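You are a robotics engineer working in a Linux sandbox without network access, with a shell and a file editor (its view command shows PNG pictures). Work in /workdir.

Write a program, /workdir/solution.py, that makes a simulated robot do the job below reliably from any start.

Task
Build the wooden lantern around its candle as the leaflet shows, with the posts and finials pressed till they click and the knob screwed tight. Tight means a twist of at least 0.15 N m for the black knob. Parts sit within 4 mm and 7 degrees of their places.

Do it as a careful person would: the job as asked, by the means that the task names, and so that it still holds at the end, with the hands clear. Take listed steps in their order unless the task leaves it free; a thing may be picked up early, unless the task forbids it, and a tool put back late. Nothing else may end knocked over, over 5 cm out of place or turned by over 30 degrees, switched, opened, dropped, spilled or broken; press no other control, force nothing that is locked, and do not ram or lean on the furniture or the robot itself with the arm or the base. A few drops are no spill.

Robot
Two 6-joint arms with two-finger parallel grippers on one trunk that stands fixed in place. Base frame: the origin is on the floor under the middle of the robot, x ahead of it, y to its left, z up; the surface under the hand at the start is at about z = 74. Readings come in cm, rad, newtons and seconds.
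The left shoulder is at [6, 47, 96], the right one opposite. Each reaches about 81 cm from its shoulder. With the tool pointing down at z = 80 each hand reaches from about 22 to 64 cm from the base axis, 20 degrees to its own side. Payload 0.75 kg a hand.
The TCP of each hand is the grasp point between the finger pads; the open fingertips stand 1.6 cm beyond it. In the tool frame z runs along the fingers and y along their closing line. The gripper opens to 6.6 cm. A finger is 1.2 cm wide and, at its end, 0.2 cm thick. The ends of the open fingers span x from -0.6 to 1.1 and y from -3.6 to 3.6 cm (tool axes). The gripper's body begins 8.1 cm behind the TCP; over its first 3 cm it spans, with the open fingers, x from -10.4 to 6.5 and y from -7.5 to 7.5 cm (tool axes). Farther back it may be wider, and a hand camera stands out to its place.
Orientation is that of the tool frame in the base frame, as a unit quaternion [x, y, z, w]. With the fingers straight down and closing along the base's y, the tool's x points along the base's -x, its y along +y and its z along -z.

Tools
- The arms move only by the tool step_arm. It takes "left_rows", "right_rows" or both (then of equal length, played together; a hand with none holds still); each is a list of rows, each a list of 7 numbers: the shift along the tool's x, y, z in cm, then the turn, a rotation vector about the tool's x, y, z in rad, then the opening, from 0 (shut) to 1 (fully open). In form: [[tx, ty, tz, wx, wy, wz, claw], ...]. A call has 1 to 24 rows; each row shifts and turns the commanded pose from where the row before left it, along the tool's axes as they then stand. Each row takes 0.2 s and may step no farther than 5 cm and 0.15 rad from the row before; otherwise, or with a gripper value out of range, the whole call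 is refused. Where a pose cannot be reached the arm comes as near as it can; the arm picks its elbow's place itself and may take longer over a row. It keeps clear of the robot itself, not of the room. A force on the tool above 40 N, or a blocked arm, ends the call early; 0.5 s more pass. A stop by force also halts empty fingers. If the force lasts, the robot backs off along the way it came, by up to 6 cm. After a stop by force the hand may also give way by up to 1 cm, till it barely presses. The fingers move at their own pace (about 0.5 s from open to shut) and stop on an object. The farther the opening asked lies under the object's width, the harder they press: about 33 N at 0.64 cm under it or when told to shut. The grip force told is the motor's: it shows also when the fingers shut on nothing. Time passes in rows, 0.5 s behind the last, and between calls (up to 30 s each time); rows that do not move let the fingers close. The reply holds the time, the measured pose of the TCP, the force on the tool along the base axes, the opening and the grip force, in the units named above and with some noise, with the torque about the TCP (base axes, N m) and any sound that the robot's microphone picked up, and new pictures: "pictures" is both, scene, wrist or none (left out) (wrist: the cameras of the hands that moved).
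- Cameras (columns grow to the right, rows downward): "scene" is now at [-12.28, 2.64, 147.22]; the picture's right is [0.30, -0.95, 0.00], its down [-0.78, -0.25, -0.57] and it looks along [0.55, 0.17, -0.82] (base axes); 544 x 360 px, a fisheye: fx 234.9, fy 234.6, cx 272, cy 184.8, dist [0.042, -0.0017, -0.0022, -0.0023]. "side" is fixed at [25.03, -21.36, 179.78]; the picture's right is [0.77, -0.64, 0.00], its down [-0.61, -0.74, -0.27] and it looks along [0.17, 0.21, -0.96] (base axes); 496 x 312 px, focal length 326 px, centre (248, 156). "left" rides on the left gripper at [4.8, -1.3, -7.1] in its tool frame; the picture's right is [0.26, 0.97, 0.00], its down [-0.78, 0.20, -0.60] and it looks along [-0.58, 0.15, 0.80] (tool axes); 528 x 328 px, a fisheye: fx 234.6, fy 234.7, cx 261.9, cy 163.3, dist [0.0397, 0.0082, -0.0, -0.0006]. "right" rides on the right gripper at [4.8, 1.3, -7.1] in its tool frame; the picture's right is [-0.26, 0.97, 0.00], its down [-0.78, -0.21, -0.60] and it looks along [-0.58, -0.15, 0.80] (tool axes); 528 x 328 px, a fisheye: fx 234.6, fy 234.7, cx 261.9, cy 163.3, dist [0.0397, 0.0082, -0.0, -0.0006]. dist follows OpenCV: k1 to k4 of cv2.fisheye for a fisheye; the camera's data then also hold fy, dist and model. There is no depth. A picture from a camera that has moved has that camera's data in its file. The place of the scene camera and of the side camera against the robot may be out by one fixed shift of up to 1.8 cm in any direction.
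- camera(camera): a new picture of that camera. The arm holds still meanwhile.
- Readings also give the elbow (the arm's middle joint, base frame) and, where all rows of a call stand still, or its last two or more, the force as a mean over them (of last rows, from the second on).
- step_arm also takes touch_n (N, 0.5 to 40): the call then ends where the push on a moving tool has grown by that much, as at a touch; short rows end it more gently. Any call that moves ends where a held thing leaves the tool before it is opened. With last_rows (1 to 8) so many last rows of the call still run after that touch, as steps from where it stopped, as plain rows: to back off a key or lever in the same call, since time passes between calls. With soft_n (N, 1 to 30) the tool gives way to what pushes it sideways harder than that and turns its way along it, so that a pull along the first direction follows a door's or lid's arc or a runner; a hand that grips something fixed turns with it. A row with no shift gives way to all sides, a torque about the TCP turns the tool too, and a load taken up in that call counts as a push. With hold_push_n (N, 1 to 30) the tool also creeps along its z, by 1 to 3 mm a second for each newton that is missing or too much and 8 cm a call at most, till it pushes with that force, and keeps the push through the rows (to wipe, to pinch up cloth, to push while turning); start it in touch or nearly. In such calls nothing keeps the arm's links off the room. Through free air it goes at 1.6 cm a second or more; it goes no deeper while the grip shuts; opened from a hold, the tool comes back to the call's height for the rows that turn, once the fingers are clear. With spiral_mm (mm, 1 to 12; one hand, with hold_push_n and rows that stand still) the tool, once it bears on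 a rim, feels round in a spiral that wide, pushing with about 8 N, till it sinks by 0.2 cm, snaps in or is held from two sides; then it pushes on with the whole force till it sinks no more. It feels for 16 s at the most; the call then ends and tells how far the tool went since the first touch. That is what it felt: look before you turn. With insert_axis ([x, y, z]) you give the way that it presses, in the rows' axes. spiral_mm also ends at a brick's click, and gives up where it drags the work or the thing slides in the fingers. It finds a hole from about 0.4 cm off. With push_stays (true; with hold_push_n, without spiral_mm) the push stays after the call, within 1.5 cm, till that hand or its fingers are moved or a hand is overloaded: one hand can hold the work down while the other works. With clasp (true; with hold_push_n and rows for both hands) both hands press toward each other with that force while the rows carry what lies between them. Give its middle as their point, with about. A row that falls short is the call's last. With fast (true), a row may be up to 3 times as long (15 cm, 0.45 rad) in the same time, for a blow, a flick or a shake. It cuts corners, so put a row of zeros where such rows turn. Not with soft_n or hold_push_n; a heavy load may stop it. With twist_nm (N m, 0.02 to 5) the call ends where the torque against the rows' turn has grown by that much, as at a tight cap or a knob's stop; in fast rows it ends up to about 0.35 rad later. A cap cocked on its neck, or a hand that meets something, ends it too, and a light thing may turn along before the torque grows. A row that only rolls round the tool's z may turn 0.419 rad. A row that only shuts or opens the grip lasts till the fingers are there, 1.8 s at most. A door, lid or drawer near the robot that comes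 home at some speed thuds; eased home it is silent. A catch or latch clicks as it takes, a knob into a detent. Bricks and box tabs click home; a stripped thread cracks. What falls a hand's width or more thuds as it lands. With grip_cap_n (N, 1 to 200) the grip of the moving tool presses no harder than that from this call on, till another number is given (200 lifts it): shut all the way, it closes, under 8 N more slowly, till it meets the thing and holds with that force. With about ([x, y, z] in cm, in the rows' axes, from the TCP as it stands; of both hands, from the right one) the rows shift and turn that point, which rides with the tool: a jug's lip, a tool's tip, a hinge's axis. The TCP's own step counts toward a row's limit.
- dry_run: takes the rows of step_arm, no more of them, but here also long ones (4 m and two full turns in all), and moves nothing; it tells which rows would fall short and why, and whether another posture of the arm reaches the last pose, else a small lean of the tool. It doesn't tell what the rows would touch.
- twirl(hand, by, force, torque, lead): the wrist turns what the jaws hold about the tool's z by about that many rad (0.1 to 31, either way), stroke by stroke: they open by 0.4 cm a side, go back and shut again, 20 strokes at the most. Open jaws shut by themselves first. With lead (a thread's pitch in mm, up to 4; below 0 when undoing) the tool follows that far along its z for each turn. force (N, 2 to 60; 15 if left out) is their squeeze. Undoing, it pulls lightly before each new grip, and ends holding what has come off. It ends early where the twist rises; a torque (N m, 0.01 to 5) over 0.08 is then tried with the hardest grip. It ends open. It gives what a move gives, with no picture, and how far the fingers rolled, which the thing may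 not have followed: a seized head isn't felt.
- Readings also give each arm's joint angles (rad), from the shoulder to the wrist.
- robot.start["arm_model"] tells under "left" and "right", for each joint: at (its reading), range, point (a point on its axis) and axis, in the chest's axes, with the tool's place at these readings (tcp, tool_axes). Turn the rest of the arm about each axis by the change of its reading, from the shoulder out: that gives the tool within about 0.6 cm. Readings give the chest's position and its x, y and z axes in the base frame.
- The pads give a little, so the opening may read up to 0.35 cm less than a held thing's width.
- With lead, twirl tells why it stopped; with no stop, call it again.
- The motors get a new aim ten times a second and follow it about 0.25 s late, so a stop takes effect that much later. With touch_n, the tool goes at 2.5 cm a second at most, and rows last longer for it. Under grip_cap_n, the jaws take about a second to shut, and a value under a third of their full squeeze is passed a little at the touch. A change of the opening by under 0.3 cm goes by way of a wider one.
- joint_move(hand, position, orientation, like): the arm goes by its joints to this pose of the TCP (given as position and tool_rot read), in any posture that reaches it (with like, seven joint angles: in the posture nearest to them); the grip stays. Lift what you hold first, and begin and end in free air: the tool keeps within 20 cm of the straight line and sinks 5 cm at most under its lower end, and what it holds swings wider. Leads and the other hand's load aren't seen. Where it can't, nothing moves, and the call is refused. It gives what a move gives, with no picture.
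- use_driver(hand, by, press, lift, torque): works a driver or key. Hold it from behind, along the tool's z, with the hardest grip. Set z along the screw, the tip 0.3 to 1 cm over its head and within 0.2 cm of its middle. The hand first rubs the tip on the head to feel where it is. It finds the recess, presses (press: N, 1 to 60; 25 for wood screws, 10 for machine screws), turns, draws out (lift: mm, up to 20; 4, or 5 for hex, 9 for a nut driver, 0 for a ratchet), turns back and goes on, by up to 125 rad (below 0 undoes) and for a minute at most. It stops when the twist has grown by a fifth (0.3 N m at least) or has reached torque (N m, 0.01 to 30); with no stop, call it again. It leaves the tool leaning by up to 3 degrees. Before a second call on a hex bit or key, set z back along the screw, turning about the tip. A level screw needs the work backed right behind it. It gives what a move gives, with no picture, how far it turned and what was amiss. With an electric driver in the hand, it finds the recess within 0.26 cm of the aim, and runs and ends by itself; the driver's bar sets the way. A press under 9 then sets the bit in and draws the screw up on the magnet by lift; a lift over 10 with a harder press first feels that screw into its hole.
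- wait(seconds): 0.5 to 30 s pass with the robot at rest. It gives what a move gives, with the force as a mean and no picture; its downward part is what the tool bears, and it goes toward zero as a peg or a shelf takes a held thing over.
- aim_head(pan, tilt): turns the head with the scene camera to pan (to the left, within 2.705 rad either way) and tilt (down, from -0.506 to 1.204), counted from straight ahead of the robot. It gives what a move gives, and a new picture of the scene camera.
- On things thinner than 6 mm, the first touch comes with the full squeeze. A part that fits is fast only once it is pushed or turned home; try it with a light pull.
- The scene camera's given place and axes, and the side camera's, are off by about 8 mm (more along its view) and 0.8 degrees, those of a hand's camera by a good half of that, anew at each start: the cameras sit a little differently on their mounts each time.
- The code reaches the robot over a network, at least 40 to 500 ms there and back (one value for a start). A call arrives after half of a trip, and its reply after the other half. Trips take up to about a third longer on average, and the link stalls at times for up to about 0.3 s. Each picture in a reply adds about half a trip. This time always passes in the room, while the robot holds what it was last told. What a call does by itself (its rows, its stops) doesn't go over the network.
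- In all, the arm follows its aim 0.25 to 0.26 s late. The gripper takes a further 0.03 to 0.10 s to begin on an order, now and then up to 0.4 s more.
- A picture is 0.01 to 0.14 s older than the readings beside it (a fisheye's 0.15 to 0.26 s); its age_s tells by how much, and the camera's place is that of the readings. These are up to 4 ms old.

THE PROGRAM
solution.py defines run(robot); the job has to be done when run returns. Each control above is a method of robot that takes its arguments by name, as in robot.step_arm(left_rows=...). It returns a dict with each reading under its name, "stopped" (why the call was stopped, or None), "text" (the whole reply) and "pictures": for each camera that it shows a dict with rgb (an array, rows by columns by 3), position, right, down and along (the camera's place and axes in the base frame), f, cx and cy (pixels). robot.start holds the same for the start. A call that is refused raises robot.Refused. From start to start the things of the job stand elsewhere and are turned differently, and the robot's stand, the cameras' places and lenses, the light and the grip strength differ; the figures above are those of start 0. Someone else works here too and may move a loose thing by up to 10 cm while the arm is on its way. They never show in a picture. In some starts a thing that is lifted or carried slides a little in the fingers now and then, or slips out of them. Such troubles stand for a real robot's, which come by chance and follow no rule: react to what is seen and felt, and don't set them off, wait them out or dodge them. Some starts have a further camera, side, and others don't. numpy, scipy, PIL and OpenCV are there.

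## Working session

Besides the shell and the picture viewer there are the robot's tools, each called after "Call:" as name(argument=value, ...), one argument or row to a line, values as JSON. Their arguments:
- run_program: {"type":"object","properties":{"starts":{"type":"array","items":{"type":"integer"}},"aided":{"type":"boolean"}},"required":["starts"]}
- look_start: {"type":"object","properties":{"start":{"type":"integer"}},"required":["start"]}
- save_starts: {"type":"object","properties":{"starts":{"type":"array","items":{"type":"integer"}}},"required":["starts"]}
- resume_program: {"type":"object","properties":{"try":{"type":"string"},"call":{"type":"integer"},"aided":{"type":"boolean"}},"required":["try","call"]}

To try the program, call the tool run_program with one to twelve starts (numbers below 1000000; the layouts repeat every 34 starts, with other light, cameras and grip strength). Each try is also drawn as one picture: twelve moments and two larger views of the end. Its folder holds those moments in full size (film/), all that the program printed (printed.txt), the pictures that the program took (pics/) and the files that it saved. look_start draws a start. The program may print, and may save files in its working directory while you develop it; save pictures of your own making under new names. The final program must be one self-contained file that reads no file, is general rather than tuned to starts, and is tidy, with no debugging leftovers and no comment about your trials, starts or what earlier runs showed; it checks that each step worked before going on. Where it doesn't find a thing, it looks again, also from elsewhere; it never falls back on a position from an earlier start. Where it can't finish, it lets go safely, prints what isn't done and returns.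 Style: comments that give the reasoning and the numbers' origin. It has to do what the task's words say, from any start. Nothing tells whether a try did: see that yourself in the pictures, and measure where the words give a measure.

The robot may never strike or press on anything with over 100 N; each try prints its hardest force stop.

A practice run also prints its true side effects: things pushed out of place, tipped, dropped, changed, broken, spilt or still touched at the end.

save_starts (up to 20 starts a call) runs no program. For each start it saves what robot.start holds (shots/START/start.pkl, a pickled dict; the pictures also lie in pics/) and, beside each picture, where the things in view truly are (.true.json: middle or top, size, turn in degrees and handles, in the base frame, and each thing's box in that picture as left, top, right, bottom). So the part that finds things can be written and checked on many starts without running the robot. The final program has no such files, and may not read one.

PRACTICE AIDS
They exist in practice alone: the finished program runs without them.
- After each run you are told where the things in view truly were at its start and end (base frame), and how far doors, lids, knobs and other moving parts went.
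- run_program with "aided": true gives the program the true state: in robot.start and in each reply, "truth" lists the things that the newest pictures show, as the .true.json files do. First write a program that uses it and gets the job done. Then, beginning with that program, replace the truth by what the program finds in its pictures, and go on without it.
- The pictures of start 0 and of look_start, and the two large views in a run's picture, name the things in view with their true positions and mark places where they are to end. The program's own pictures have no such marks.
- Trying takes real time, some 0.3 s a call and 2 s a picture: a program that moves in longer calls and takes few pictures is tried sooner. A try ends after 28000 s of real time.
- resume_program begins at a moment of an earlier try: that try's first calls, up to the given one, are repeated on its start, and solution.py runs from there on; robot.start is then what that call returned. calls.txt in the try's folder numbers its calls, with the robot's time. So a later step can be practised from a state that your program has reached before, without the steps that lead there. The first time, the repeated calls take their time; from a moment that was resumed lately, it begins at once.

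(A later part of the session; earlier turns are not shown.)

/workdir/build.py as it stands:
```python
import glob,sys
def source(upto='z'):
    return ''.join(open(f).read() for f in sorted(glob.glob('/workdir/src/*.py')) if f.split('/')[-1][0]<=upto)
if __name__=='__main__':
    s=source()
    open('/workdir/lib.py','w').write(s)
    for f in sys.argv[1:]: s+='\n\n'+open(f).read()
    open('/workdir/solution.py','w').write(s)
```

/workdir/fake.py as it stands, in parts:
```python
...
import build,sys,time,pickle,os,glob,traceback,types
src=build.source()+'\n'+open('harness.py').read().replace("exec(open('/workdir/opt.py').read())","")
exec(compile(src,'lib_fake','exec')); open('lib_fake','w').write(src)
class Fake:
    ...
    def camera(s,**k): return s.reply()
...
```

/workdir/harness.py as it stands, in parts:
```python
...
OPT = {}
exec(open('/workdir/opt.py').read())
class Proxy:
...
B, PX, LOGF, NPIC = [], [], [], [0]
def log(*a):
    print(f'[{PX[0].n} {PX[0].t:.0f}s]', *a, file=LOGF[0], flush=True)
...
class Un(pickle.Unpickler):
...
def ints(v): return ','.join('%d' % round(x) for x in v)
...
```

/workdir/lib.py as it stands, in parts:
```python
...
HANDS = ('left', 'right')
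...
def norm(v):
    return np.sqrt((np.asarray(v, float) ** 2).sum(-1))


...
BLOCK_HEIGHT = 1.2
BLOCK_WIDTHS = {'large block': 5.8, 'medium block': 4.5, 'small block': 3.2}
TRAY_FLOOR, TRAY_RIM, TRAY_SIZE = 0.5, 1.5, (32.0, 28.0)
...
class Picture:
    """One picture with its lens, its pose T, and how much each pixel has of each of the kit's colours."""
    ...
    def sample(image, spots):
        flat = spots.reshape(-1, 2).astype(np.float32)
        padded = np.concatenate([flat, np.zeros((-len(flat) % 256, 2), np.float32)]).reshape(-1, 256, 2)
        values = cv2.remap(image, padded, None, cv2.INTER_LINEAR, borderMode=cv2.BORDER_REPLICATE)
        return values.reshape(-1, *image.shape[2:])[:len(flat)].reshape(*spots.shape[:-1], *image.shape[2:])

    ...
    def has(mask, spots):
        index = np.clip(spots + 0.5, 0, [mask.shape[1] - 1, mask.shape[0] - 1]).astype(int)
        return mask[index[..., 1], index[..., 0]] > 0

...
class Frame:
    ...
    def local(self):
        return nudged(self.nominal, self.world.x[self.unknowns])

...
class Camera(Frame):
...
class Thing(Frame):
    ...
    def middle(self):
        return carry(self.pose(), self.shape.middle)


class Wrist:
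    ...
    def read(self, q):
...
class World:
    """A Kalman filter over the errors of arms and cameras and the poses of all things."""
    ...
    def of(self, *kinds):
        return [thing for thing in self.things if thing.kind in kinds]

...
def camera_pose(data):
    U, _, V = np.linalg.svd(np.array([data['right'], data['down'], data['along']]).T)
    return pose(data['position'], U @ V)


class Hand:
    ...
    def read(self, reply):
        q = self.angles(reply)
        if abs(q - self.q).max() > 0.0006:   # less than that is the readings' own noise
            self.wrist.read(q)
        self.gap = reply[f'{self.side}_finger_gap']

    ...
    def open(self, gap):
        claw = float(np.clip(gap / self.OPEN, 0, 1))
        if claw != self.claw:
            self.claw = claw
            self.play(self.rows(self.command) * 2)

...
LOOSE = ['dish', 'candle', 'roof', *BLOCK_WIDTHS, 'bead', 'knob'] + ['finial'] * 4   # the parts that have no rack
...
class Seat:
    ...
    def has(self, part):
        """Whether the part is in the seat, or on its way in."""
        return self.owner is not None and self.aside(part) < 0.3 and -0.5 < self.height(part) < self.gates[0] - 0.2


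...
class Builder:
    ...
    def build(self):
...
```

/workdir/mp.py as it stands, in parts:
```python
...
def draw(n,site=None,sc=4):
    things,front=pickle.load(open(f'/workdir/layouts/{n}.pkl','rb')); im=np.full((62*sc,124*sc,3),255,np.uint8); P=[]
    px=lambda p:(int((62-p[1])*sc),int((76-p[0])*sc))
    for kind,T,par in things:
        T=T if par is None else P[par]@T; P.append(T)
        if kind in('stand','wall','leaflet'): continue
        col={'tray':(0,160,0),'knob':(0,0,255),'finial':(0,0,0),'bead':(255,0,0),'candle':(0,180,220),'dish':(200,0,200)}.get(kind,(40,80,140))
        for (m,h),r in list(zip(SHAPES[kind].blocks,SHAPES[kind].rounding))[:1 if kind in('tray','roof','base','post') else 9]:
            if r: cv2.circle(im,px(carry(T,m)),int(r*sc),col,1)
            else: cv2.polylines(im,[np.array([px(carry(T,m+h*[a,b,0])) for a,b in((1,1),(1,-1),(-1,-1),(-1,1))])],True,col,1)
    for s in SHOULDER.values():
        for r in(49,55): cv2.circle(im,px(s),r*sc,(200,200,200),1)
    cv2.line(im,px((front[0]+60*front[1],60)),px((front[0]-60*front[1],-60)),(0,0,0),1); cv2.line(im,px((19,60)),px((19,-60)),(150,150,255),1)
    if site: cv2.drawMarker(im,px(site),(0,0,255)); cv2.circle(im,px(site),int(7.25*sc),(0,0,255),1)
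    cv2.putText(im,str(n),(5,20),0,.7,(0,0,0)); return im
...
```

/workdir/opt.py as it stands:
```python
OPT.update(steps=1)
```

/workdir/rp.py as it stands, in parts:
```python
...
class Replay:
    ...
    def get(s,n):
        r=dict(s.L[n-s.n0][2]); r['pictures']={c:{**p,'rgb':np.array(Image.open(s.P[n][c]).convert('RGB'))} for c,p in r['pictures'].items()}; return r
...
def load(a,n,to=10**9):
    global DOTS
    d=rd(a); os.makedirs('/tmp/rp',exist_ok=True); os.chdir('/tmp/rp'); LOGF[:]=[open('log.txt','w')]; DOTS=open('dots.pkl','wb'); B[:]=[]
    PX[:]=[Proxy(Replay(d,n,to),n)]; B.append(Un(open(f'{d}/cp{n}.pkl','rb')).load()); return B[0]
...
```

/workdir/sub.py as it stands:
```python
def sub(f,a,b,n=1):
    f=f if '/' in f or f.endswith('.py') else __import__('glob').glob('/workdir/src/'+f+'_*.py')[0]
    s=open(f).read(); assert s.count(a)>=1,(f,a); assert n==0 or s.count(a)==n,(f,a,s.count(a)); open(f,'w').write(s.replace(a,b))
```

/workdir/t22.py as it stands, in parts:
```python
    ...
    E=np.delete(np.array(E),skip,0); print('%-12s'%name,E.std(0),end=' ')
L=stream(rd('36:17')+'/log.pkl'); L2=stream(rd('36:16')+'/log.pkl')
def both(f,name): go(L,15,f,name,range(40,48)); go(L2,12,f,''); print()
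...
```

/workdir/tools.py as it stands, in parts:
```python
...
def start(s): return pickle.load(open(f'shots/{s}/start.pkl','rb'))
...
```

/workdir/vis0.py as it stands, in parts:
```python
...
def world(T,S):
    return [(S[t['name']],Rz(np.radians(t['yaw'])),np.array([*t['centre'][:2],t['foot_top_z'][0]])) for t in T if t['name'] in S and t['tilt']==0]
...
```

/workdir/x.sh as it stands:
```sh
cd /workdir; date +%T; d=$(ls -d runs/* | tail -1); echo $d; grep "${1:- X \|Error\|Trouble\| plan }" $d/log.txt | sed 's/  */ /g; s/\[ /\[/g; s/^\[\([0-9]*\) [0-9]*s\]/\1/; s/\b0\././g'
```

Call:
run_program(
  starts=[58,59,60,61,62,63,64,65,66,67],
  aided=true,
)

```text
start 58: the program ran to its end; ended at 96 s after 37 calls; force stops 0; side effects: none; picture: runs/020_start58/film.png
truly, at the start (base frame, cm): lantern base middle [58.8, 3.8, 75.3], turned -95.0 degrees; candle dish middle [54.3, -30.6, 75.2], turned -178.0 degrees; battery candle middle [71.3, -43.7, 78.4], turned 2.0 degrees; cross panel middle [44.0, 39.5, 80.9], turned -90.0 degrees; cross panel middle [49.2, 39.5, 80.9], turned -90.0 degrees; cross panel middle [54.4, 39.5, 80.9], turned -90.0 degrees; cross panel middle [59.6, 39.5, 80.9], turned -90.0 degrees; roof plate middle [65.9, -28.3, 79.4], turned 170.0 degrees; large roof block middle [44.1, -34.0, 75.1], turned 179.0 degrees; medium roof block middle [42.9, -24.7, 75.1], turned -90.0 degrees; white bead middle [41.0, 16.5, 74.9], turned -115.0 degrees; corner post middle [44.0, 26.5, 82.0], turned -90.0 degrees; corner post middle [49.2, 26.5, 82.0], turned -90.0 degrees; corner post middle [54.4, 26.5, 82.0], turned -90.0 degrees; corner post middle [59.6, 26.5, 82.0], turned -90.0 degrees; black knob middle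 [33.6, 15.6, 75.5], turned -151.0 degrees
truly, at the end (base frame, cm): lantern base middle [58.8, 3.8, 75.3], turned -95.0 degrees; candle dish middle [54.3, -30.6, 75.2], turned -178.0 degrees; battery candle middle [71.3, -43.7, 78.4], turned 2.0 degrees; cross panel middle [44.0, 39.5, 80.9], turned -90.0 degrees; cross panel middle [49.2, 39.5, 80.9], turned -90.0 degrees; cross panel middle [54.4, 39.5, 80.9], turned -90.0 degrees; cross panel middle [59.6, 39.5, 80.9], turned -90.0 degrees; roof plate middle [65.9, -28.3, 79.4], turned 170.0 degrees; large roof block middle [44.1, -34.0, 75.1], turned 179.0 degrees; medium roof block middle [42.9, -24.7, 75.1], turned -90.0 degrees; white bead middle [41.0, 16.5, 74.9], turned -115.0 degrees; corner post middle [44.0, 26.5, 82.0], turned -90.0 degrees; corner post middle [49.2, 26.5, 82.0], turned -90.0 degrees; corner post middle [54.4, 26.5, 82.0], turned -90.0 degrees; corner post middle [59.6, 26.5, 82.0], turned -90.0 degrees; black knob middle [33.6, 15.6, 75.5], turned -151.0 degrees
The lantern is built.
calls 37 pics 13 cpu 18 left 0

start 59: the program ran to its end; ended at 110 s after 43 calls; force stops 0; side effects: none; picture: runs/020_start59/film.png
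truly, at the start (base frame, cm): lantern base middle [58.6, -3.3, 75.3], turned -92.0 degrees; candle dish middle [62.7, -57.4, 74.7], turned -99.0 degrees; battery candle middle [59.1, -43.9, 78.9], turned 25.0 degrees; cross panel middle [46.7, 28.4, 80.9], turned -96.0 degrees; cross panel middle [51.9, 27.8, 80.9], turned -96.0 degrees; cross panel middle [57.1, 27.3, 80.9], turned -96.0 degrees; cross panel middle [62.2, 26.8, 80.9], turned -96.0 degrees; roof plate middle [55.1, -29.9, 79.6], turned -27.0 degrees; large roof block middle [38.7, -11.0, 74.6], turned -139.0 degrees; medium roof block middle [48.7, -20.5, 74.6], turned -54.0 degrees; small roof block middle [39.6, -42.2, 75.1], turned -179.0 degrees; corner post middle [45.4, 15.4, 82.0], turned -96.0 degrees; corner post middle [50.6, 14.9, 82.0], turned -96.0 degrees; corner post middle [55.7, 14.4, 82.0], turned -96.0 degrees; corner post middle [60.9, 13.9, 82.0], turned -96.0 degrees; black knob middle [41.4, 26.7, 76.0], turned 69.0 degrees
truly, at the end (base frame, cm): lantern base middle [58.6, -3.3, 75.3], turned -92.0 degrees; candle dish middle [62.7, -57.4, 74.7], turned -99.0 degrees; battery candle middle [59.1, -43.9, 78.9], turned 25.0 degrees; cross panel middle [46.7, 28.4, 80.9], turned -96.0 degrees; cross panel middle [51.9, 27.8, 80.9], turned -96.0 degrees; cross panel middle [57.1, 27.3, 80.9], turned -96.0 degrees; cross panel middle [62.2, 26.8, 80.9], turned -96.0 degrees; roof plate middle [55.1, -29.9, 79.6], turned -27.0 degrees; large roof block middle [38.7, -11.0, 74.6], turned -139.0 degrees; medium roof block middle [48.7, -20.5, 74.6], turned -54.0 degrees; small roof block middle [39.6, -42.2, 75.1], turned -179.0 degrees; white bead middle [47.7, 0.0, 74.9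], turned -149.0 degrees; corner post middle [45.4, 15.4, 82.0], turned -96.0 degrees; corner post middle [50.6, 14.9, 82.0], turned -96.0 degrees; corner post middle [55.7, 14.4, 82.0], turned -96.0 degrees; corner post middle [60.9, 13.9, 82.0], turned -96.0 degrees
The lantern is built.
calls 43 pics 16 cpu 22 left 0

start 60: the program ran to its end; ended at 102 s after 37 calls; force stops 0; side effects: none; picture: runs/020_start60/film.png
truly, at the start (base frame, cm): lantern base middle [50.7, -7.5, 75.3], turned -112.0 degrees; candle dish middle [47.5, -49.4, 75.2], turned -76.0 degrees; battery candle middle [54.7, -48.1, 78.9], turned -90.0 degrees; cross panel middle [39.0, 24.5, 80.9], turned -90.0 degrees; cross panel middle [44.2, 24.5, 80.9], turned -90.0 degrees; cross panel middle [49.4, 24.5, 80.9], turned -90.0 degrees; cross panel middle [54.6, 24.5, 80.9], turned -90.0 degrees; roof plate middle [53.8, -32.9, 79.6], turned 156.0 degrees; large roof block middle [34.9, -13.9, 74.6], turned -84.0 degrees; medium roof block middle [42.0, -36.9, 75.1], turned -114.0 degrees; small roof block middle [62.8, -42.3, 74.6], turned 102.0 degrees; white bead middle [33.6, 35.1, 74.9], turned 29.0 degrees; corner post middle [39.0, 11.5, 82.0], turned -90.0 degrees; corner post middle [44.2, 11.5, 82.0], turned -90.0 degrees; corner post middle [49.4, 11.5, 82.0], turned -90.0 degrees; corner post middle [54.6, 11.5, 82.0], turned -90.0 degrees
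truly, at the end (base frame, cm): lantern base middle [50.7, -7.5, 75.3], turned -112.0 degrees; candle dish middle [47.5, -49.4, 75.2], turned -76.0 degrees; battery candle middle [54.7, -48.1, 78.9], turned -90.0 degrees; cross panel middle [39.0, 24.5, 80.9], turned -90.0 degrees; cross panel middle [44.2, 24.5, 80.9], turned -90.0 degrees; cross panel middle [49.4, 24.5, 80.9], turned -90.0 degrees; cross panel middle [54.6, 24.5, 80.9], turned -90.0 degrees; roof plate middle [53.8, -32.9, 79.6], turned 156.0 degrees; large roof block middle [34.9, -13.9, 74.6], turned -84.0 degrees; medium roof block middle [42.0, -36.9, 75.1], turned -114.0 degrees; small roof block middle [62.8, -42.3, 74.6], turned 102.0 degrees; white bead middle [33.6, 35.1, 74.9], turned 29.0 degrees; corner post middle [39.0, 11.5, 82.0], turned -90.0 degrees; corner post middle [44.2, 11.5, 82.0], turned -90.0 degrees; corner post middle [49.4, 11.5, 82.0], turned -90.0 degrees; corner post middle [54.6, 11.5, 82.0], turned -90.0 degrees
The lantern is built.
calls 37 pics 13 cpu 26 left 0

start 61: the program ran to its end; ended at 92 s after 33 calls; force stops 0; side effects: none; picture: runs/020_start61/film.png
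truly, at the start (base frame, cm): lantern base middle [46.9, 7.7, 75.3], turned -176.0 degrees; candle dish middle [50.5, -28.9, 75.2], turned 38.0 degrees; battery candle middle [44.9, -43.9, 78.4], turned -94.0 degrees; cross panel middle [44.2, 40.0, 80.9], turned -80.0 degrees; cross panel middle [49.4, 40.9, 80.9], turned -80.0 degrees; cross panel middle [54.5, 41.8, 80.9], turned -80.0 degrees; cross panel middle [59.6, 42.7, 80.9], turned -80.0 degrees; roof plate middle [54.2, -15.3, 79.6], turned 6.0 degrees; large roof block middle [33.1, -3.6, 74.6], turned 63.0 degrees; medium roof block middle [43.0, -17.7, 75.1], turned 68.0 degrees; small roof block middle [30.2, -26.9, 74.6], turned 170.0 degrees; white bead middle [63.9, 36.5, 75.4], turned 102.0 degrees; corner post middle [46.5, 27.2, 82.0], turned -80.0 degrees; corner post middle [51.6, 28.1, 82.0], turned -80.0 degrees; corner post middle [56.8, 29.0, 82.0], turned -80.0 degrees; corner post middle [61.9, 29.9, 82.0], turned -80.0 degrees
truly, at the end (base frame, cm): lantern base middle [46.9, 7.7, 75.3], turned -176.0 degrees; candle dish middle [50.5, -28.9, 75.2], turned 38.0 degrees; battery candle middle [44.9, -43.9, 78.4], turned -94.0 degrees; cross panel middle [44.2, 40.0, 80.9], turned -80.0 degrees; cross panel middle [49.4, 40.9, 80.9], turned -80.0 degrees; cross panel middle [54.5, 41.8, 80.9], turned -80.0 degrees; cross panel middle [59.6, 42.7, 80.9], turned -80.0 degrees; roof plate middle [54.2, -15.3, 79.6], turned 6.0 degrees; large roof block middle [33.1, -3.6, 74.6], turned 63.0 degrees; medium roof block middle [43.0, -17.7, 75.1], turned 68.0 degrees; small roof block middle [30.2, -26.9, 74.6], turned 170.0 degrees; white bead middle [63.9, 36.5, 75.4], turned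 102.0 degrees; corner post middle [46.5, 27.2, 82.0], turned -80.0 degrees; corner post middle [51.6, 28.1, 82.0], turned -80.0 degrees; corner post middle [56.8, 29.0, 82.0], turned -80.0 degrees; corner post middle [61.9, 29.9, 82.0], turned -80.0 degrees
The lantern is built.
calls 33 pics 11 cpu 17 left 0

start 62: the program ran to its end; ended at 99 s after 37 calls; force stops 0; side effects: none; picture: runs/020_start62/film.png
truly, at the start (base frame, cm): lantern base middle [63.2, 12.8, 75.3], turned -95.0 degrees; candle dish middle [55.5, -39.2, 74.7], turned 31.0 degrees; battery candle middle [59.8, -29.2, 78.9], turned 46.0 degrees; cross panel middle [50.3, 46.5, 80.9], turned -95.0 degrees; cross panel middle [55.5, 46.0, 80.9], turned -95.0 degrees; cross panel middle [60.6, 45.5, 80.9], turned -95.0 degrees; cross panel middle [65.8, 45.0, 80.9], turned -95.0 degrees; roof plate middle [56.4, -8.0, 79.6], turned -21.0 degrees; large roof block middle [47.9, -11.2, 75.1], turned -90.0 degrees; medium roof block middle [44.3, -19.7, 75.1], turned 34.0 degrees; small roof block middle [48.9, -30.2, 75.1], turned -144.0 degrees; white bead middle [41.6, 46.0, 75.4], turned -173.0 degrees; corner post middle [49.1, 33.5, 82.0], turned -95.0 degrees; corner post middle [54.3, 33.0, 82.0], turned -95.0 degrees; corner post middle [59.4, 32.6, 82.0], turned -95.0 degrees; corner post middle [64.6, 32.1, 82.0], turned -95.0 degrees
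truly, at the end (base frame, cm): lantern base middle [63.2, 12.8, 75.3], turned -95.0 degrees; candle dish middle [55.5, -39.2, 74.7], turned 31.0 degrees; battery candle middle [59.8, -29.2, 78.9], turned 46.0 degrees; cross panel middle [50.3, 46.5, 80.9], turned -95.0 degrees; cross panel middle [55.5, 46.0, 80.9], turned -95.0 degrees; cross panel middle [60.6, 45.5, 80.9], turned -95.0 degrees; cross panel middle [65.8, 45.0, 80.9], turned -95.0 degrees; roof plate middle [56.4, -8.0, 79.6], turned -21.0 degrees; large roof block middle [47.9, -11.2, 75.1], turned -90.0 degrees; medium roof block middle [44.3, -19.7, 75.1], turned 34.0 degrees; small roof block middle [48.9, -30.2, 75.1], turned -144.0 degrees; white bead middle [41.6, 46.0, 75.4], turned -173.0 degrees; corner post middle [49.1, 33.5, 82.0], turned -95.0 degrees; corner post middle [54.3, 33.0, 82.0], turned -95.0 degrees; corner post middle [59.4, 32.6, 82.0], turned -95.0 degrees; corner post middle [64.6, 32.1, 82.0], turned -95.0 degrees
The lantern is built.
calls 37 pics 13 cpu 20 left 0

start 63: the program ran to its end; ended at 100 s after 37 calls; force stops 0; side effects: none; picture: runs/020_start63/film.png
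truly, at the start (base frame, cm): lantern base middle [51.2, 6.1, 75.3], turned 105.0 degrees; candle dish middle [37.4, -28.6, 75.2], turned 82.0 degrees; battery candle middle [76.2, -21.9, 78.4], turned -65.0 degrees; cross panel middle [45.6, 42.5, 80.9], turned -87.0 degrees; cross panel middle [50.8, 42.7, 80.9], turned -87.0 degrees; cross panel middle [56.0, 43.0, 80.9], turned -87.0 degrees; cross panel middle [61.2, 43.2, 80.9], turned -87.0 degrees; roof plate middle [57.1, -12.8, 79.5], turned -96.0 degrees; large roof block middle [34.6, 10.5, 74.6], turned 20.0 degrees; medium roof block middle [33.5, 2.0, 74.6], turned 110.0 degrees; small roof block middle [74.6, -30.8, 74.6], turned -4.0 degrees; white bead middle [36.6, 17.9, 74.9], turned -155.0 degrees; corner post middle [46.2, 29.5, 82.0], turned -87.0 degrees; corner post middle [51.4, 29.7, 82.0], turned -87.0 degrees; corner post middle [56.6, 30.0, 82.0], turned -87.0 degrees; corner post middle [61.8, 30.2, 82.0], turned -87.0 degrees
truly, at the end (base frame, cm): lantern base middle [51.2, 6.1, 75.3], turned 105.0 degrees; candle dish middle [37.4, -28.6, 75.2], turned 82.0 degrees; battery candle middle [76.2, -21.9, 78.4], turned -65.0 degrees; cross panel middle [45.6, 42.5, 80.9], turned -87.0 degrees; cross panel middle [50.8, 42.7, 80.9], turned -87.0 degrees; cross panel middle [56.0, 43.0, 80.9], turned -87.0 degrees; cross panel middle [61.2, 43.2, 80.9], turned -87.0 degrees; roof plate middle [57.1, -12.8, 79.5], turned -96.0 degrees; large roof block middle [34.6, 10.5, 74.6], turned 20.0 degrees; medium roof block middle [33.5, 2.0, 74.6], turned 110.0 degrees; small roof block middle [74.6, -30.8, 74.6], turned -4.0 degrees; white bead middle [36.6, 17.9, 74.9], turned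 -155.0 degrees; corner post middle [46.2, 29.5, 82.0], turned -87.0 degrees; corner post middle [51.4, 29.7, 82.0], turned -87.0 degrees; corner post middle [56.6, 30.0, 82.0], turned -87.0 degrees; corner post middle [61.8, 30.2, 82.0], turned -87.0 degrees
The lantern is built.
calls 37 pics 13 cpu 22 left 0

start 64: the program ran to its end; ended at 97 s after 37 calls; force stops 0; side effects: none; picture: runs/020_start64/film.png
truly, at the start (base frame, cm): lantern base middle [48.8, -5.3, 75.3], turned -141.0 degrees; candle dish middle [56.3, -55.6, 74.7], turned 91.0 degrees; battery candle middle [64.1, -44.4, 78.4], turned -116.0 degrees; cross panel middle [37.6, 32.2, 80.9], turned -86.0 degrees; cross panel middle [42.8, 32.6, 80.9], turned -86.0 degrees; cross panel middle [48.0, 33.0, 80.9], turned -86.0 degrees; cross panel middle [53.2, 33.4, 80.9], turned -86.0 degrees; roof plate middle [41.8, -30.3, 78.4], turned -177.0 degrees; large roof block middle [30.9, -8.2, 74.6], turned -119.0 degrees; medium roof block middle [39.7, -39.9, 75.1], turned 83.0 degrees; small roof block middle [52.9, -25.4, 75.1], turned -88.0 degrees; white bead middle [30.3, 13.5, 75.4], turned 125.0 degrees; corner post middle [38.6, 19.2, 82.0], turned -86.0 degrees; corner post middle [43.8, 19.6, 82.0], turned -86.0 degrees; corner post middle [49.0, 20.0, 82.0], turned -86.0 degrees; corner post middle [54.2, 20.4, 82.0], turned -86.0 degrees
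truly, at the end (base frame, cm): lantern base middle [48.8, -5.3, 75.3], turned -141.0 degrees; candle dish middle [56.3, -55.6, 74.7], turned 91.0 degrees; battery candle middle [64.1, -44.4, 78.4], turned -116.0 degrees; cross panel middle [37.6, 32.2, 80.9], turned -86.0 degrees; cross panel middle [42.8, 32.6, 80.9], turned -86.0 degrees; cross panel middle [48.0, 33.0, 80.9], turned -86.0 degrees; cross panel middle [53.2, 33.4, 80.9], turned -86.0 degrees; roof plate middle [41.8, -30.3, 78.4], turned -177.0 degrees; large roof block middle [30.9, -8.2, 74.6], turned -119.0 degrees; medium roof block middle [39.7, -39.9, 75.1], turned 83.0 degrees; small roof block middle [52.9, -25.4, 75.1], turned -88.0 degrees; white bead middle [30.3, 13.5, 75.4], turned 125.0 degrees; corner post middle [38.6, 19.2, 82.0], turned -86.0 degrees; corner post middle [43.8, 19.6, 82.0], turned -86.0 degrees; corner post middle [49.0, 20.0, 82.0], turned -86.0 degrees; corner post middle [54.2, 20.4, 82.0], turned -86.0 degrees
The lantern is built.
calls 37 pics 13 cpu 18 left 0

start 65: the program ran to its end; ended at 115 s after 43 calls; force stops 0; side effects: none; picture: runs/020_start65/film.png
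truly, at the start (base frame, cm): lantern base middle [57.4, -2.8, 75.3], turned -155.0 degrees; candle dish middle [48.9, -43.1, 75.2], turned -159.0 degrees; battery candle middle [57.5, -42.4, 78.9], turned 110.0 degrees; cross panel middle [49.6, 29.3, 80.9], turned -90.0 degrees; cross panel middle [54.8, 29.2, 80.9], turned -90.0 degrees; cross panel middle [60.0, 29.2, 80.9], turned -90.0 degrees; cross panel middle [65.2, 29.2, 80.9], turned -90.0 degrees; roof plate middle [60.5, -29.5, 79.6], turned -90.0 degrees; large roof block middle [40.0, -12.1, 74.6], turned 7.0 degrees; medium roof block middle [74.8, -43.9, 74.6], turned -66.0 degrees; small roof block middle [60.5, -56.8, 74.6], turned -78.0 degrees; white bead middle [65.7, 42.7, 74.9], turned 51.0 degrees; corner post middle [49.6, 16.3, 82.0], turned -90.0 degrees; corner post middle [54.8, 16.2, 82.0], turned -90.0 degrees; corner post middle [60.0, 16.2, 82.0], turned -90.0 degrees; corner post middle [65.2, 16.2, 82.0], turned -90.0 degrees
truly, at the end (base frame, cm): lantern base middle [57.4, -2.8, 75.3], turned -155.0 degrees; candle dish middle [48.9, -43.1, 75.2], turned -159.0 degrees; battery candle middle [57.5, -42.4, 78.9], turned 110.0 degrees; cross panel middle [49.6, 29.3, 80.9], turned -90.0 degrees; cross panel middle [54.8, 29.2, 80.9], turned -90.0 degrees; cross panel middle [60.0, 29.2, 80.9], turned -90.0 degrees; cross panel middle [65.2, 29.2, 80.9], turned -90.0 degrees; roof plate middle [60.5, -29.5, 79.6], turned -90.0 degrees; large roof block middle [40.0, -12.1, 74.6], turned 7.0 degrees; medium roof block middle [74.8, -43.9, 74.6], turned -66.0 degrees; small roof block middle [60.5, -56.8, 74.6], turned -78.0 degrees; white bead middle [65.7, 42.7, 74.9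], turned 51.0 degrees; corner post middle [49.6, 16.3, 82.0], turned -90.0 degrees; corner post middle [54.8, 16.2, 82.0], turned -90.0 degrees; corner post middle [60.0, 16.2, 82.0], turned -90.0 degrees; corner post middle [65.2, 16.2, 82.0], turned -90.0 degrees
The lantern is built.
calls 43 pics 16 cpu 23 left 0

start 66: the program ran to its end; ended at 95 s after 37 calls; force stops 0; side effects: none; picture: runs/020_start66/film.png
truly, at the start (base frame, cm): lantern base middle [48.6, -0.7, 75.3], turned 91.0 degrees; candle dish middle [42.7, -38.4, 75.2], turned -64.0 degrees; battery candle middle [47.0, -51.0, 78.4], turned 81.0 degrees; cross panel middle [39.8, 35.2, 80.9], turned -89.0 degrees; cross panel middle [45.0, 35.3, 80.9], turned -89.0 degrees; cross panel middle [50.2, 35.4, 80.9], turned -89.0 degrees; cross panel middle [55.4, 35.5, 80.9], turned -89.0 degrees; roof plate middle [47.6, -22.7, 79.6], turned 100.0 degrees; large roof block middle [32.5, 0.1, 74.6], turned -33.0 degrees; medium roof block middle [33.1, -32.1, 75.1], turned -40.0 degrees; small roof block middle [56.3, -20.9, 75.1], turned 55.0 degrees; white bead middle [64.9, 26.6, 74.9], turned 150.0 degrees; corner post middle [40.0, 22.2, 82.0], turned -89.0 degrees; corner post middle [45.2, 22.3, 82.0], turned -89.0 degrees; corner post middle [50.4, 22.4, 82.0], turned -89.0 degrees; corner post middle [55.6, 22.5, 82.0], turned -89.0 degrees
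truly, at the end (base frame, cm): lantern base middle [48.6, -0.7, 75.3], turned 91.0 degrees; candle dish middle [42.7, -38.4, 75.2], turned -64.0 degrees; battery candle middle [47.0, -51.0, 78.4], turned 81.0 degrees; cross panel middle [39.8, 35.2, 80.9], turned -89.0 degrees; cross panel middle [45.0, 35.3, 80.9], turned -89.0 degrees; cross panel middle [50.2, 35.4, 80.9], turned -89.0 degrees; cross panel middle [55.4, 35.5, 80.9], turned -89.0 degrees; roof plate middle [47.6, -22.7, 79.6], turned 100.0 degrees; large roof block middle [32.5, 0.1, 74.6], turned -33.0 degrees; medium roof block middle [33.1, -32.1, 75.1], turned -40.0 degrees; small roof block middle [56.3, -20.9, 75.1], turned 55.0 degrees; white bead middle [64.9, 26.6, 74.9], turned 150.0 degrees; corner post middle [40.0, 22.2, 82.0], turned -89.0 degrees; corner post middle [45.2, 22.3, 82.0], turned -89.0 degrees; corner post middle [50.4, 22.4, 82.0], turned -89.0 degrees; corner post middle [55.6, 22.5, 82.0], turned -89.0 degrees
The lantern is built.
calls 37 pics 13 cpu 19 left 0

start 67: the program ran to its end; ended at 100 s after 37 calls; force stops 0; side effects: none; picture: runs/020_start67/film.png
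truly, at the start (base frame, cm): lantern base middle [53.1, 3.9, 75.3], turned 11.0 degrees; candle dish middle [70.2, -37.9, 74.7], turned 35.0 degrees; battery candle middle [61.8, -31.1, 78.4], turned 143.0 degrees; cross panel middle [38.7, 35.7, 80.9], turned -90.0 degrees; cross panel middle [43.9, 35.6, 80.9], turned -90.0 degrees; cross panel middle [49.1, 35.6, 80.9], turned -90.0 degrees; cross panel middle [54.3, 35.6, 80.9], turned -90.0 degrees; roof plate middle [45.4, -21.7, 79.6], turned 36.0 degrees; large roof block middle [28.8, -10.9, 74.6], turned 105.0 degrees; medium roof block middle [30.6, 7.5, 74.6], turned 7.0 degrees; small roof block middle [44.5, -51.7, 74.6], turned 143.0 degrees; white bead middle [41.3, 18.1, 75.4], turned -105.0 degrees; corner post middle [38.6, 22.7, 82.0], turned -90.0 degrees; corner post middle [43.8, 22.6, 82.0], turned -90.0 degrees; corner post middle [49.0, 22.6, 82.0], turned -90.0 degrees; corner post middle [54.2, 22.6, 82.0], turned -90.0 degrees
truly, at the end (base frame, cm): lantern base middle [53.1, 3.9, 75.3], turned 11.0 degrees; candle dish middle [70.2, -37.9, 74.7], turned 35.0 degrees; battery candle middle [61.8, -31.1, 78.4], turned 143.0 degrees; cross panel middle [38.7, 35.7, 80.9], turned -90.0 degrees; cross panel middle [43.9, 35.6, 80.9], turned -90.0 degrees; cross panel middle [49.1, 35.6, 80.9], turned -90.0 degrees; cross panel middle [54.3, 35.6, 80.9], turned -90.0 degrees; roof plate middle [45.4, -21.7, 79.6], turned 36.0 degrees; large roof block middle [28.8, -10.9, 74.6], turned 105.0 degrees; medium roof block middle [30.6, 7.5, 74.6], turned 7.0 degrees; small roof block middle [44.5, -51.7, 74.6], turned 143.0 degrees; white bead middle [41.3, 18.1, 75.4], turned -105.0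 degrees; corner post middle [38.6, 22.7, 82.0], turned -90.0 degrees; corner post middle [43.8, 22.6, 82.0], turned -90.0 degrees; corner post middle [49.0, 22.6, 82.0], turned -90.0 degrees; corner post middle [54.2, 22.6, 82.0], turned -90.0 degrees
The lantern is built.
calls 37 pics 13 cpu 18 left 0
```

```bash
cd /workdir && export OMP_NUM_THREADS=1 OPENBLAS_NUM_THREADS=1 && cat > exl.py <<'E'
import build,sys,glob,pickle,json,collections
exec(compile(build.source()+'\n'+open('harness.py').read().replace("exec(open('/workdir/opt.py').read())",""),'lib_fake','exec')); PX.append(None)
NAME={'lantern base':'base','candle dish':'dish','battery candle':'candle','roof plate':'roof','large roof block':'large block','medium roof block':'medium block','small roof block':'small block','white bead':'bead','black knob':'knob'}
for n in range(12,34):
    d=glob.glob(f'runs/0{19 if n<24 else 20}_start{n+34}')[0]; cp=max(glob.glob(d+'/cp*.pkl'),key=lambda f:int(f.split('cp')[-1][:-4]))
    b=Un(open(cp,'rb')).load(); th=b.world.things
    pickle.dump(([(t.kind,t.local(),None if t.parent is None else th.index(t.parent)) for t in th if t.kind!='stand' or 1],b.bench.finder.front),open(f'layouts/{n}.pkl','wb'))
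    miss=list((collections.Counter(LOOSE)-collections.Counter(t.kind for t in th)).elements())
    f=open(d+'/log.pkl','rb'); T={}
    while True:
        try: e=pickle.load(f)
        except EOFError: break
        for t in e[2].get('truth',[]): T[t['name'],tuple(np.round(t['centre'][:2],0))]=t
    bad=[]; E=[]
    for (name,_),t in T.items():
        k=NAME.get(name,'finial' if 'finial' in name else None)
        if k and b.world.of(k):
            e=min((x.middle()[:2]-t['centre'][:2] for x in b.world.of(k)),key=norm); E.append((k,e))
    m=np.median([e for _,e in E],0)
    print(n,'missing',miss,'bad',[(k,e-m) for k,e in E if norm(e-m)>.9],'front %.1f'%b.bench.finder.front[0],'n',len(E))
E
python exl.py; python - <<'E'
import pickle
print([ (k,p) for k,T,p in pickle.load(open('/workdir/layouts/0.pkl','rb'))[0]][:8]); print([ (k,p) for k,T,p in pickle.load(open('/workdir/layouts/12.pkl','rb'))[0]][:8])
E
```

```text
12 missing [] bad [] front 27.2 n 8
13 missing [] bad [] front 22.2 n 8
14 missing ['knob'] bad [] front 22.9 n 8
15 missing ['candle'] bad [] front 27.2 n 7
16 missing [] bad [] front 27.8 n 8
17 missing [] bad [] front 27.8 n 8
18 missing [] bad [] front 22.5 n 8
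19 missing [] bad [] front 26.6 n 8
20 missing [] bad [] front 27.8 n 9
21 missing ['bead', 'finial', 'finial'] bad [('candle', array([-1.01,  0.32]))] front 21.2 n 7
22 missing ['dish', 'candle', 'roof', 'medium block', 'finial', 'finial', 'finial'] bad [('small block', array([-0.59, -1.23])), ('large block', array([18.35, 25.2 ]))] front 31.8 n 5
23 missing ['bead'] bad [] front 28.0 n 7
24 missing ['small block'] bad [] front 26.2 n 8
25 missing ['finial'] bad [] front 26.5 n 9
26 missing [] bad [] front 23.2 n 8
27 missing ['dish', 'finial'] bad [('large block', array([18.33, 16.45])), ('bead', array([0.48, 0.9 ]))] front 27.3 n 7
28 missing [] bad [] front 31.8 n 8
29 missing [] bad [] front 26.8 n 8
30 missing [] bad [] front 22.2 n 8
31 missing [] bad [('bead', array([ 0.47, -0.83]))] front 31.8 n 8
32 missing [] bad [] front 22.3 n 8
33 missing [] bad [] front 22.5 n 8
[('tray', None), ('tray', None), ('base', None), ('rack', 0), ('sticks', 1), ('post', 3), ('panel', 3), ('post', 3)]
[('stand', None), ('tray', None), ('tray', None), ('base', None), ('rack', 1), ('sticks', 2), ('post', 4), ('panel', 4)]
```

```bash
cd /workdir && for s in 019_start55 019_start56 020_start61 019_start48 019_start49; do echo $s; grep 'look\| X ' runs/$s/log.txt | sed 's/^\[\([0-9]*\) [0-9]*s\] look/\1/; s/LOW //g; s/\b0\././g' | cut -c1-60 | tr '\n' '|' | sed 's/  */ /g'; echo; done; cat see.py | head -30; cat rp.py
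```

```text
019_start55
9 l .75 |11 l .82 |13 l .74 |15 l .75 |17 l .85 |19 l .74 |21 l .79 |23 l .78 |27 r .81 |29 r .64 |31 r .80 |33 r .80 |35 r .99 |
019_start56
9 l .94 |11 l .87 |13 l .81 |15 l .86 |17 l .87 |19 l .85 |21 l .85 |25 r .37 post .25/55 post .22/55|27 r .09 post .12/41 post .21/41|29 r .24 base .25/39 post .21/17 post .18/31 post .13/26|31 r .44 |33 r .37 |35 r .34 post .14/54 post .24/54 post .10/52 post .03/51|37 r .42 |39 r .00 |
020_start61
9 l .78 |11 l .86 |13 l .92 |15 l .72 |17 l .75 |19 l .86 |23 r .79 |25 r .71 |27 r .74 |29 r .82 |31 r 1.00 |
019_start48
9 l .86 |11 l .87 |13 l .80 |15 l .83 |17 l .86 |19 l .85 |21 l .86 |23 l .89 |27 r .89 |29 r .82 |31 r .78 |33 r .84 |35 r .81 |37 r .99 |
019_start49
9 l .71 |11 l .77 |13 l .77 |15 l .86 |17 l .74 |21 r .81 |23 r .75 |25 r .77 |27 r .76 |29 r .84 |31 r .80 |33 r .72 |35 r .81 |
# see.py START[:RUN] call call ... [--raw] [--crop=x0,y0,x1,y1] [--sc=2] [--cols=2]: pictures with the fitted edges
import sys,pickle,glob,os,cv2,numpy as np
from PIL import Image
from tools import sheet
def rd(a):
    s,_,n=a.partition(':'); return sorted(glob.glob(f'/workdir/runs/{"%03d"%int(n) if n else "*"}_start{s}'))[-1]
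def stream(f):
    f=open(f,'rb'); out=[]
    while True:
        try: out.append(pickle.load(f))
        except Exception: return out
def first(d): return int(open(d+'/log.txt').readline()[1:].split()[0])
def pics(d):
    L=stream(d+'/log.pkl'); n0=first(d); out={}
    for c in('left','right','scene','side'):
        F=sorted(glob.glob(f'{d}/pics/*_{c}.png'),key=lambda f:int(os.path.basename(f).split('_')[0])); use=[k for k,e in enumerate(L) if c in e[2]['pictures']]
        for k,f in zip(use[::-1],F[::-1]): out.setdefault(n0+k,{})[c]=f
    return L,n0,out
if __name__=='__main__':
    o=dict(a[2:].partition('=')[::2] for a in sys.argv if a.startswith('--')); A=[a for a in sys.argv[1:] if not a.startswith('--')]
    ims=[]; lab=[]; sc=float(o.get('sc',1.5))
    for a in A:
        if a[0]=='s' or a is A[0]: d=rd(a.lstrip('s')); L,n0,P=pics(d); D={e[0]:e for e in stream(d+'/dots.pkl')}; continue
        n=int(a); f=list(P[n].values())[0]; im=np.array(Image.open(f).convert('RGB')); h,w=im.shape[:2]
        if 'gamma' in o: im=(255*(im/255)**float(o['gamma'])).astype(np.uint8)
        im=cv2.resize(im,None,fx=sc,fy=sc,interpolation=cv2.INTER_CUBIC)
        if n in D and 'raw' not in o:
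            free=np.unpackbits(D[n][3])[:h*w].reshape(h,w); cs,_=cv2.findContours(cv2.resize(free,None,fx=sc,fy=sc,interpolation=0),cv2.RETR_LIST,cv2.CHAIN_APPROX_SIMPLE); cv2.drawContours(im,cs,-1,(90,90,255),1)
            for u,v,g in D[n][2]: cv2.circle(im,(int(((u+.5)*sc-.5)*16),int(((v+.5)*sc-.5)*16)),14,(0,255,255) if g else (255,0,0),-1,cv2.LINE_AA,4)
        if 'crop' in o: x0,y0,x1,y1=(int(float(v)*sc) for v in o['crop'].split(',')); im=im[y0:y1,x0:x1]
# replay of a recorded run through the present code: replay('42', from_cp, to_call) -> builder, {call: picture}
import build,sys,time,pickle,os,glob,traceback,types
from see import rd,pics
from PIL import Image
src=build.source()+'\n'+open('/workdir/harness.py').read().replace("exec(open('/workdir/opt.py').read())","")
exec(compile(src,'/workdir/lib_rp','exec')); open('/workdir/lib_rp','w').write(src)
class Done(BaseException): pass
class Replay:
    class Refused(Exception): pass
    def __init__(s,d,n,to):
        s.L,s.n0,s.P=pics(d); s.n=n; s.to=to; s.start=s.get(n)
    def get(s,n):
        r=dict(s.L[n-s.n0][2]); r['pictures']={c:{**p,'rgb':np.array(Image.open(s.P[n][c]).convert('RGB'))} for c,p in r['pictures'].items()}; return r
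    def __getattr__(s,name):
        def call(**k):
            s.n+=1
            if s.n>s.to or s.n-s.n0>=len(s.L): raise Done('end')
            if s.L[s.n-s.n0][0]!=name: raise Done(f'diverged at {s.n}: {name} / {s.L[s.n-s.n0][0]}')
            return s.get(s.n)
        return call
def load(a,n,to=10**9):
    global DOTS
    d=rd(a); os.makedirs('/tmp/rp',exist_ok=True); os.chdir('/tmp/rp'); LOGF[:]=[open('log.txt','w')]; DOTS=open('dots.pkl','wb'); B[:]=[]
    PX[:]=[Proxy(Replay(d,n,to),n)]; B.append(Un(open(f'{d}/cp{n}.pkl','rb')).load()); return B[0]
SEEN={}
def keep(p,bench,hand,*a,**k): p.poses={t:t.pose() for t in bench.world.things}; p.hand=hand.pose(); p.rgb=PX[0].r.get(PX[0].n)['pictures'][hand.side]['rgb']; SEEN[PX[0].n]=p
hook(Bench,'look',None,keep)
def replay(a,n,to=10**9):
    b=load(a,n,to); SEEN.clear()
    try: b.build()
    except (Done,Trouble) as e: print('stopped',PX[0].n,repr(e))
    os.chdir('/workdir'); return b,dict(SEEN)
```

```bash
cd /workdir && python see.py 56 25 27 29 31 s61 13 23 25 29 31 --sc=0.8 --cols=3
```

```text
(no output)
```

View /workdir/v/a.png

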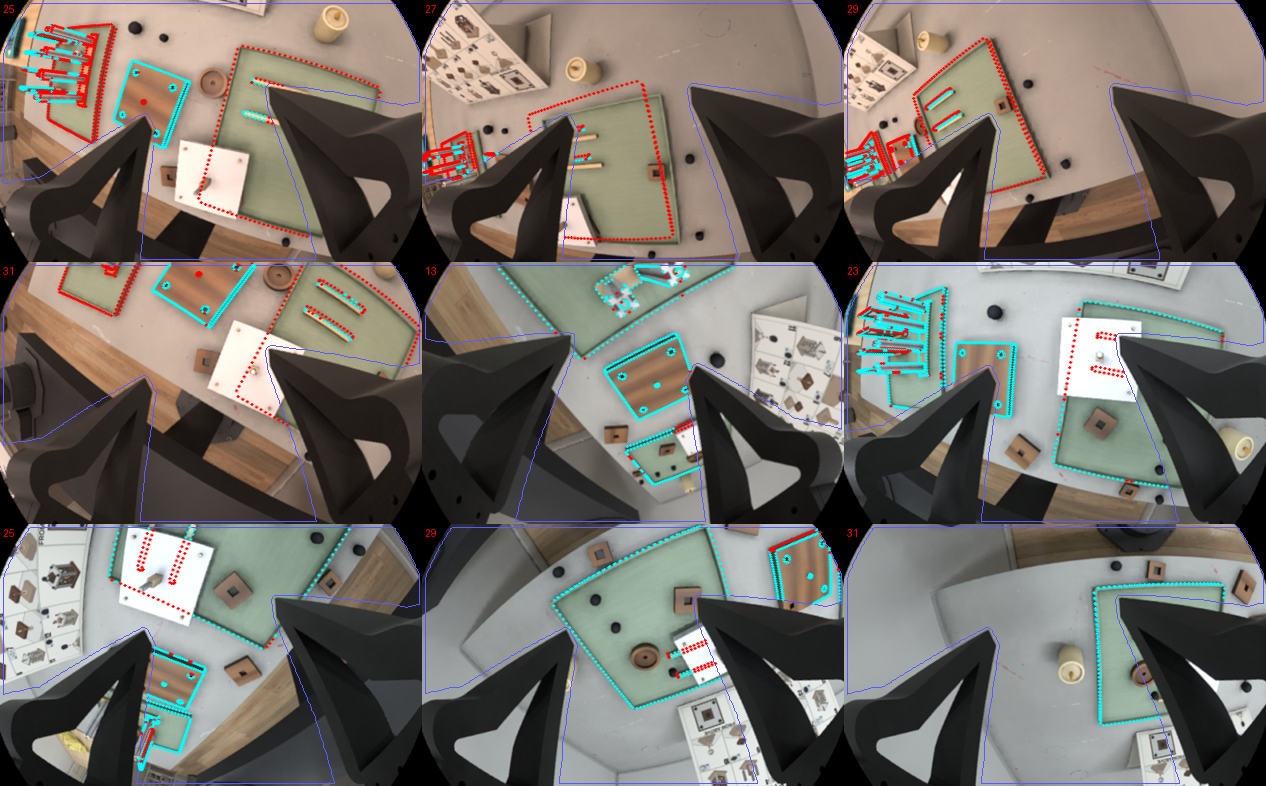

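```bash
cd /workdir && export OMP_NUM_THREADS=1 OPENBLAS_NUM_THREADS=1 && python - <<'E'
from sub import sub
sub('c','''        seen = self.sample(rgb, spots)[self.has(self.inside, spots)] + 1
        red, yellow = np.log(seen[:, 0] / seen[:, 1]), np.log(seen[:, 1] / seen[:, 2])
        grey = seen[(seen[:, 1] > 85) & (red > -0.045) & (red < 0.08) & (yellow > -0.08) & (yellow < 0.14)]
        if len(grey) > 60 or not self.camera.greys:
            self.camera.greys.append(np.median(grey if len(grey) > 10 else rgb.reshape(-1, 3), 0))
''','''        seen = self.sample(rgb, spots)[self.has(self.inside, spots)] + 1
        seen = seen[seen[:, 1] > 85]
        if self.camera.greys:
            known = np.median(np.diff(np.log(self.camera.greys)), 0)
            grey = seen[(abs(np.diff(np.log(seen)) - known) < [0.04, 0.06]).all(1)]
        else:   # trays, wood and floor are all more yellow than the table
            yellow = np.log(seen[:, 1] / seen[:, 2])
            grey = seen[abs(yellow - np.quantile(yellow, 0.2)) < 0.04]
        if len(grey) > 60 or not self.camera.greys:
            self.camera.greys.append(np.median(grey, 0))
''')
E
cat > u22.py <<'E'
from rp import *
import json
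for d in sorted(glob.glob('/workdir/runs/019_*')+glob.glob('/workdir/runs/020_*')):
    R=Replay(d,0,99); out=[]
    for c in HANDS:
        w=World(); cam=Camera(w,camera_pose(R.start['pictures'][c]),np.zeros(6)); p=Picture(R.start['pictures'][c],cam)
        for n in R.P:
            if n and c in R.P[n]:
                dat=R.get(n)['pictures'][c]; cam.nominal=camera_pose(dat); p=Picture(dat,cam)
        g=-np.diff(np.log(cam.greys))*100; out+=[c[0],ints(g[0]),ints(np.median(g,0)),ints(abs(g-np.median(g,0)).max(0)),len(g),'%.0f'%np.median(cam.greys,0)[1],'|']
    print(d[-2:],*out)
E
python u22.py
```

```text
46 l 0,1 0,1 0,0 9 155 | r -1,1 -1,1 0,0 9 134 |
47 l -1,0 -1,0 0,0 9 147 | r -4,-1 -4,-1 0,0 9 165 |
48 l -3,0 -3,0 0,1 9 181 | r 3,7 3,7 0,0 7 187 |
49 l 0,3 0,3 0,0 6 187 | r 2,3 2,4 0,0 9 181 |
50 l 2,3 2,3 0,0 8 176 | r -1,5 -1,5 0,1 9 168 |
51 l -2,3 -2,3 0,0 9 158 | r 11,9 11,9 0,0 9 171 |
52 l 1,3 0,3 0,0 9 176 | r 9,8 9,8 0,0 6 167 |
53 l -5,-1 -5,-1 0,0 6 182 | r 0,1 0,1 0,0 9 158 |
54 l 3,1 3,1 0,0 9 191 | r -1,0 -1,0 0,0 9 178 |
55 l 1,1 1,1 0,0 9 202 | r 0,1 0,1 0,0 6 182 |
56 l -2,4 -2,4 0,0 8 182 | r 13,10 13,10 0,0 9 162 |
57 l 0,2 0,2 0,0 8 175 | r -3,1 -3,1 0,0 9 169 |
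58 l -2,-2 -2,-2 0,0 9 172 | r -2,0 -2,0 0,0 6 203 |
59 l 0,3 0,3 0,0 9 178 | r 1,3 0,3 0,0 9 167 |
60 l -1,4 -1,4 0,0 9 171 | r -1,2 -1,2 0,0 6 178 |
61 l 1,2 1,3 0,1 7 168 | r -3,0 -3,0 0,0 6 173 |
62 l 7,5 7,5 0,0 6 171 | r 3,1 3,1 0,0 9 171 |
63 l -1,3 -1,3 0,0 6 143 | r 1,3 1,3 0,0 9 165 |
64 l 3,4 3,5 0,0 9 178 | r 1,5 1,4 0,0 6 186 |
65 l 4,4 4,4 0,0 9 190 | r 0,0 0,0 0,0 9 155 |
66 l -2,0 -1,0 0,0 6 190 | r -1,2 -1,2 0,0 9 169 |
67 l -1,3 -1,3 1,0 6 165 | r 0,2 0,2 0,0 9 161 |
```

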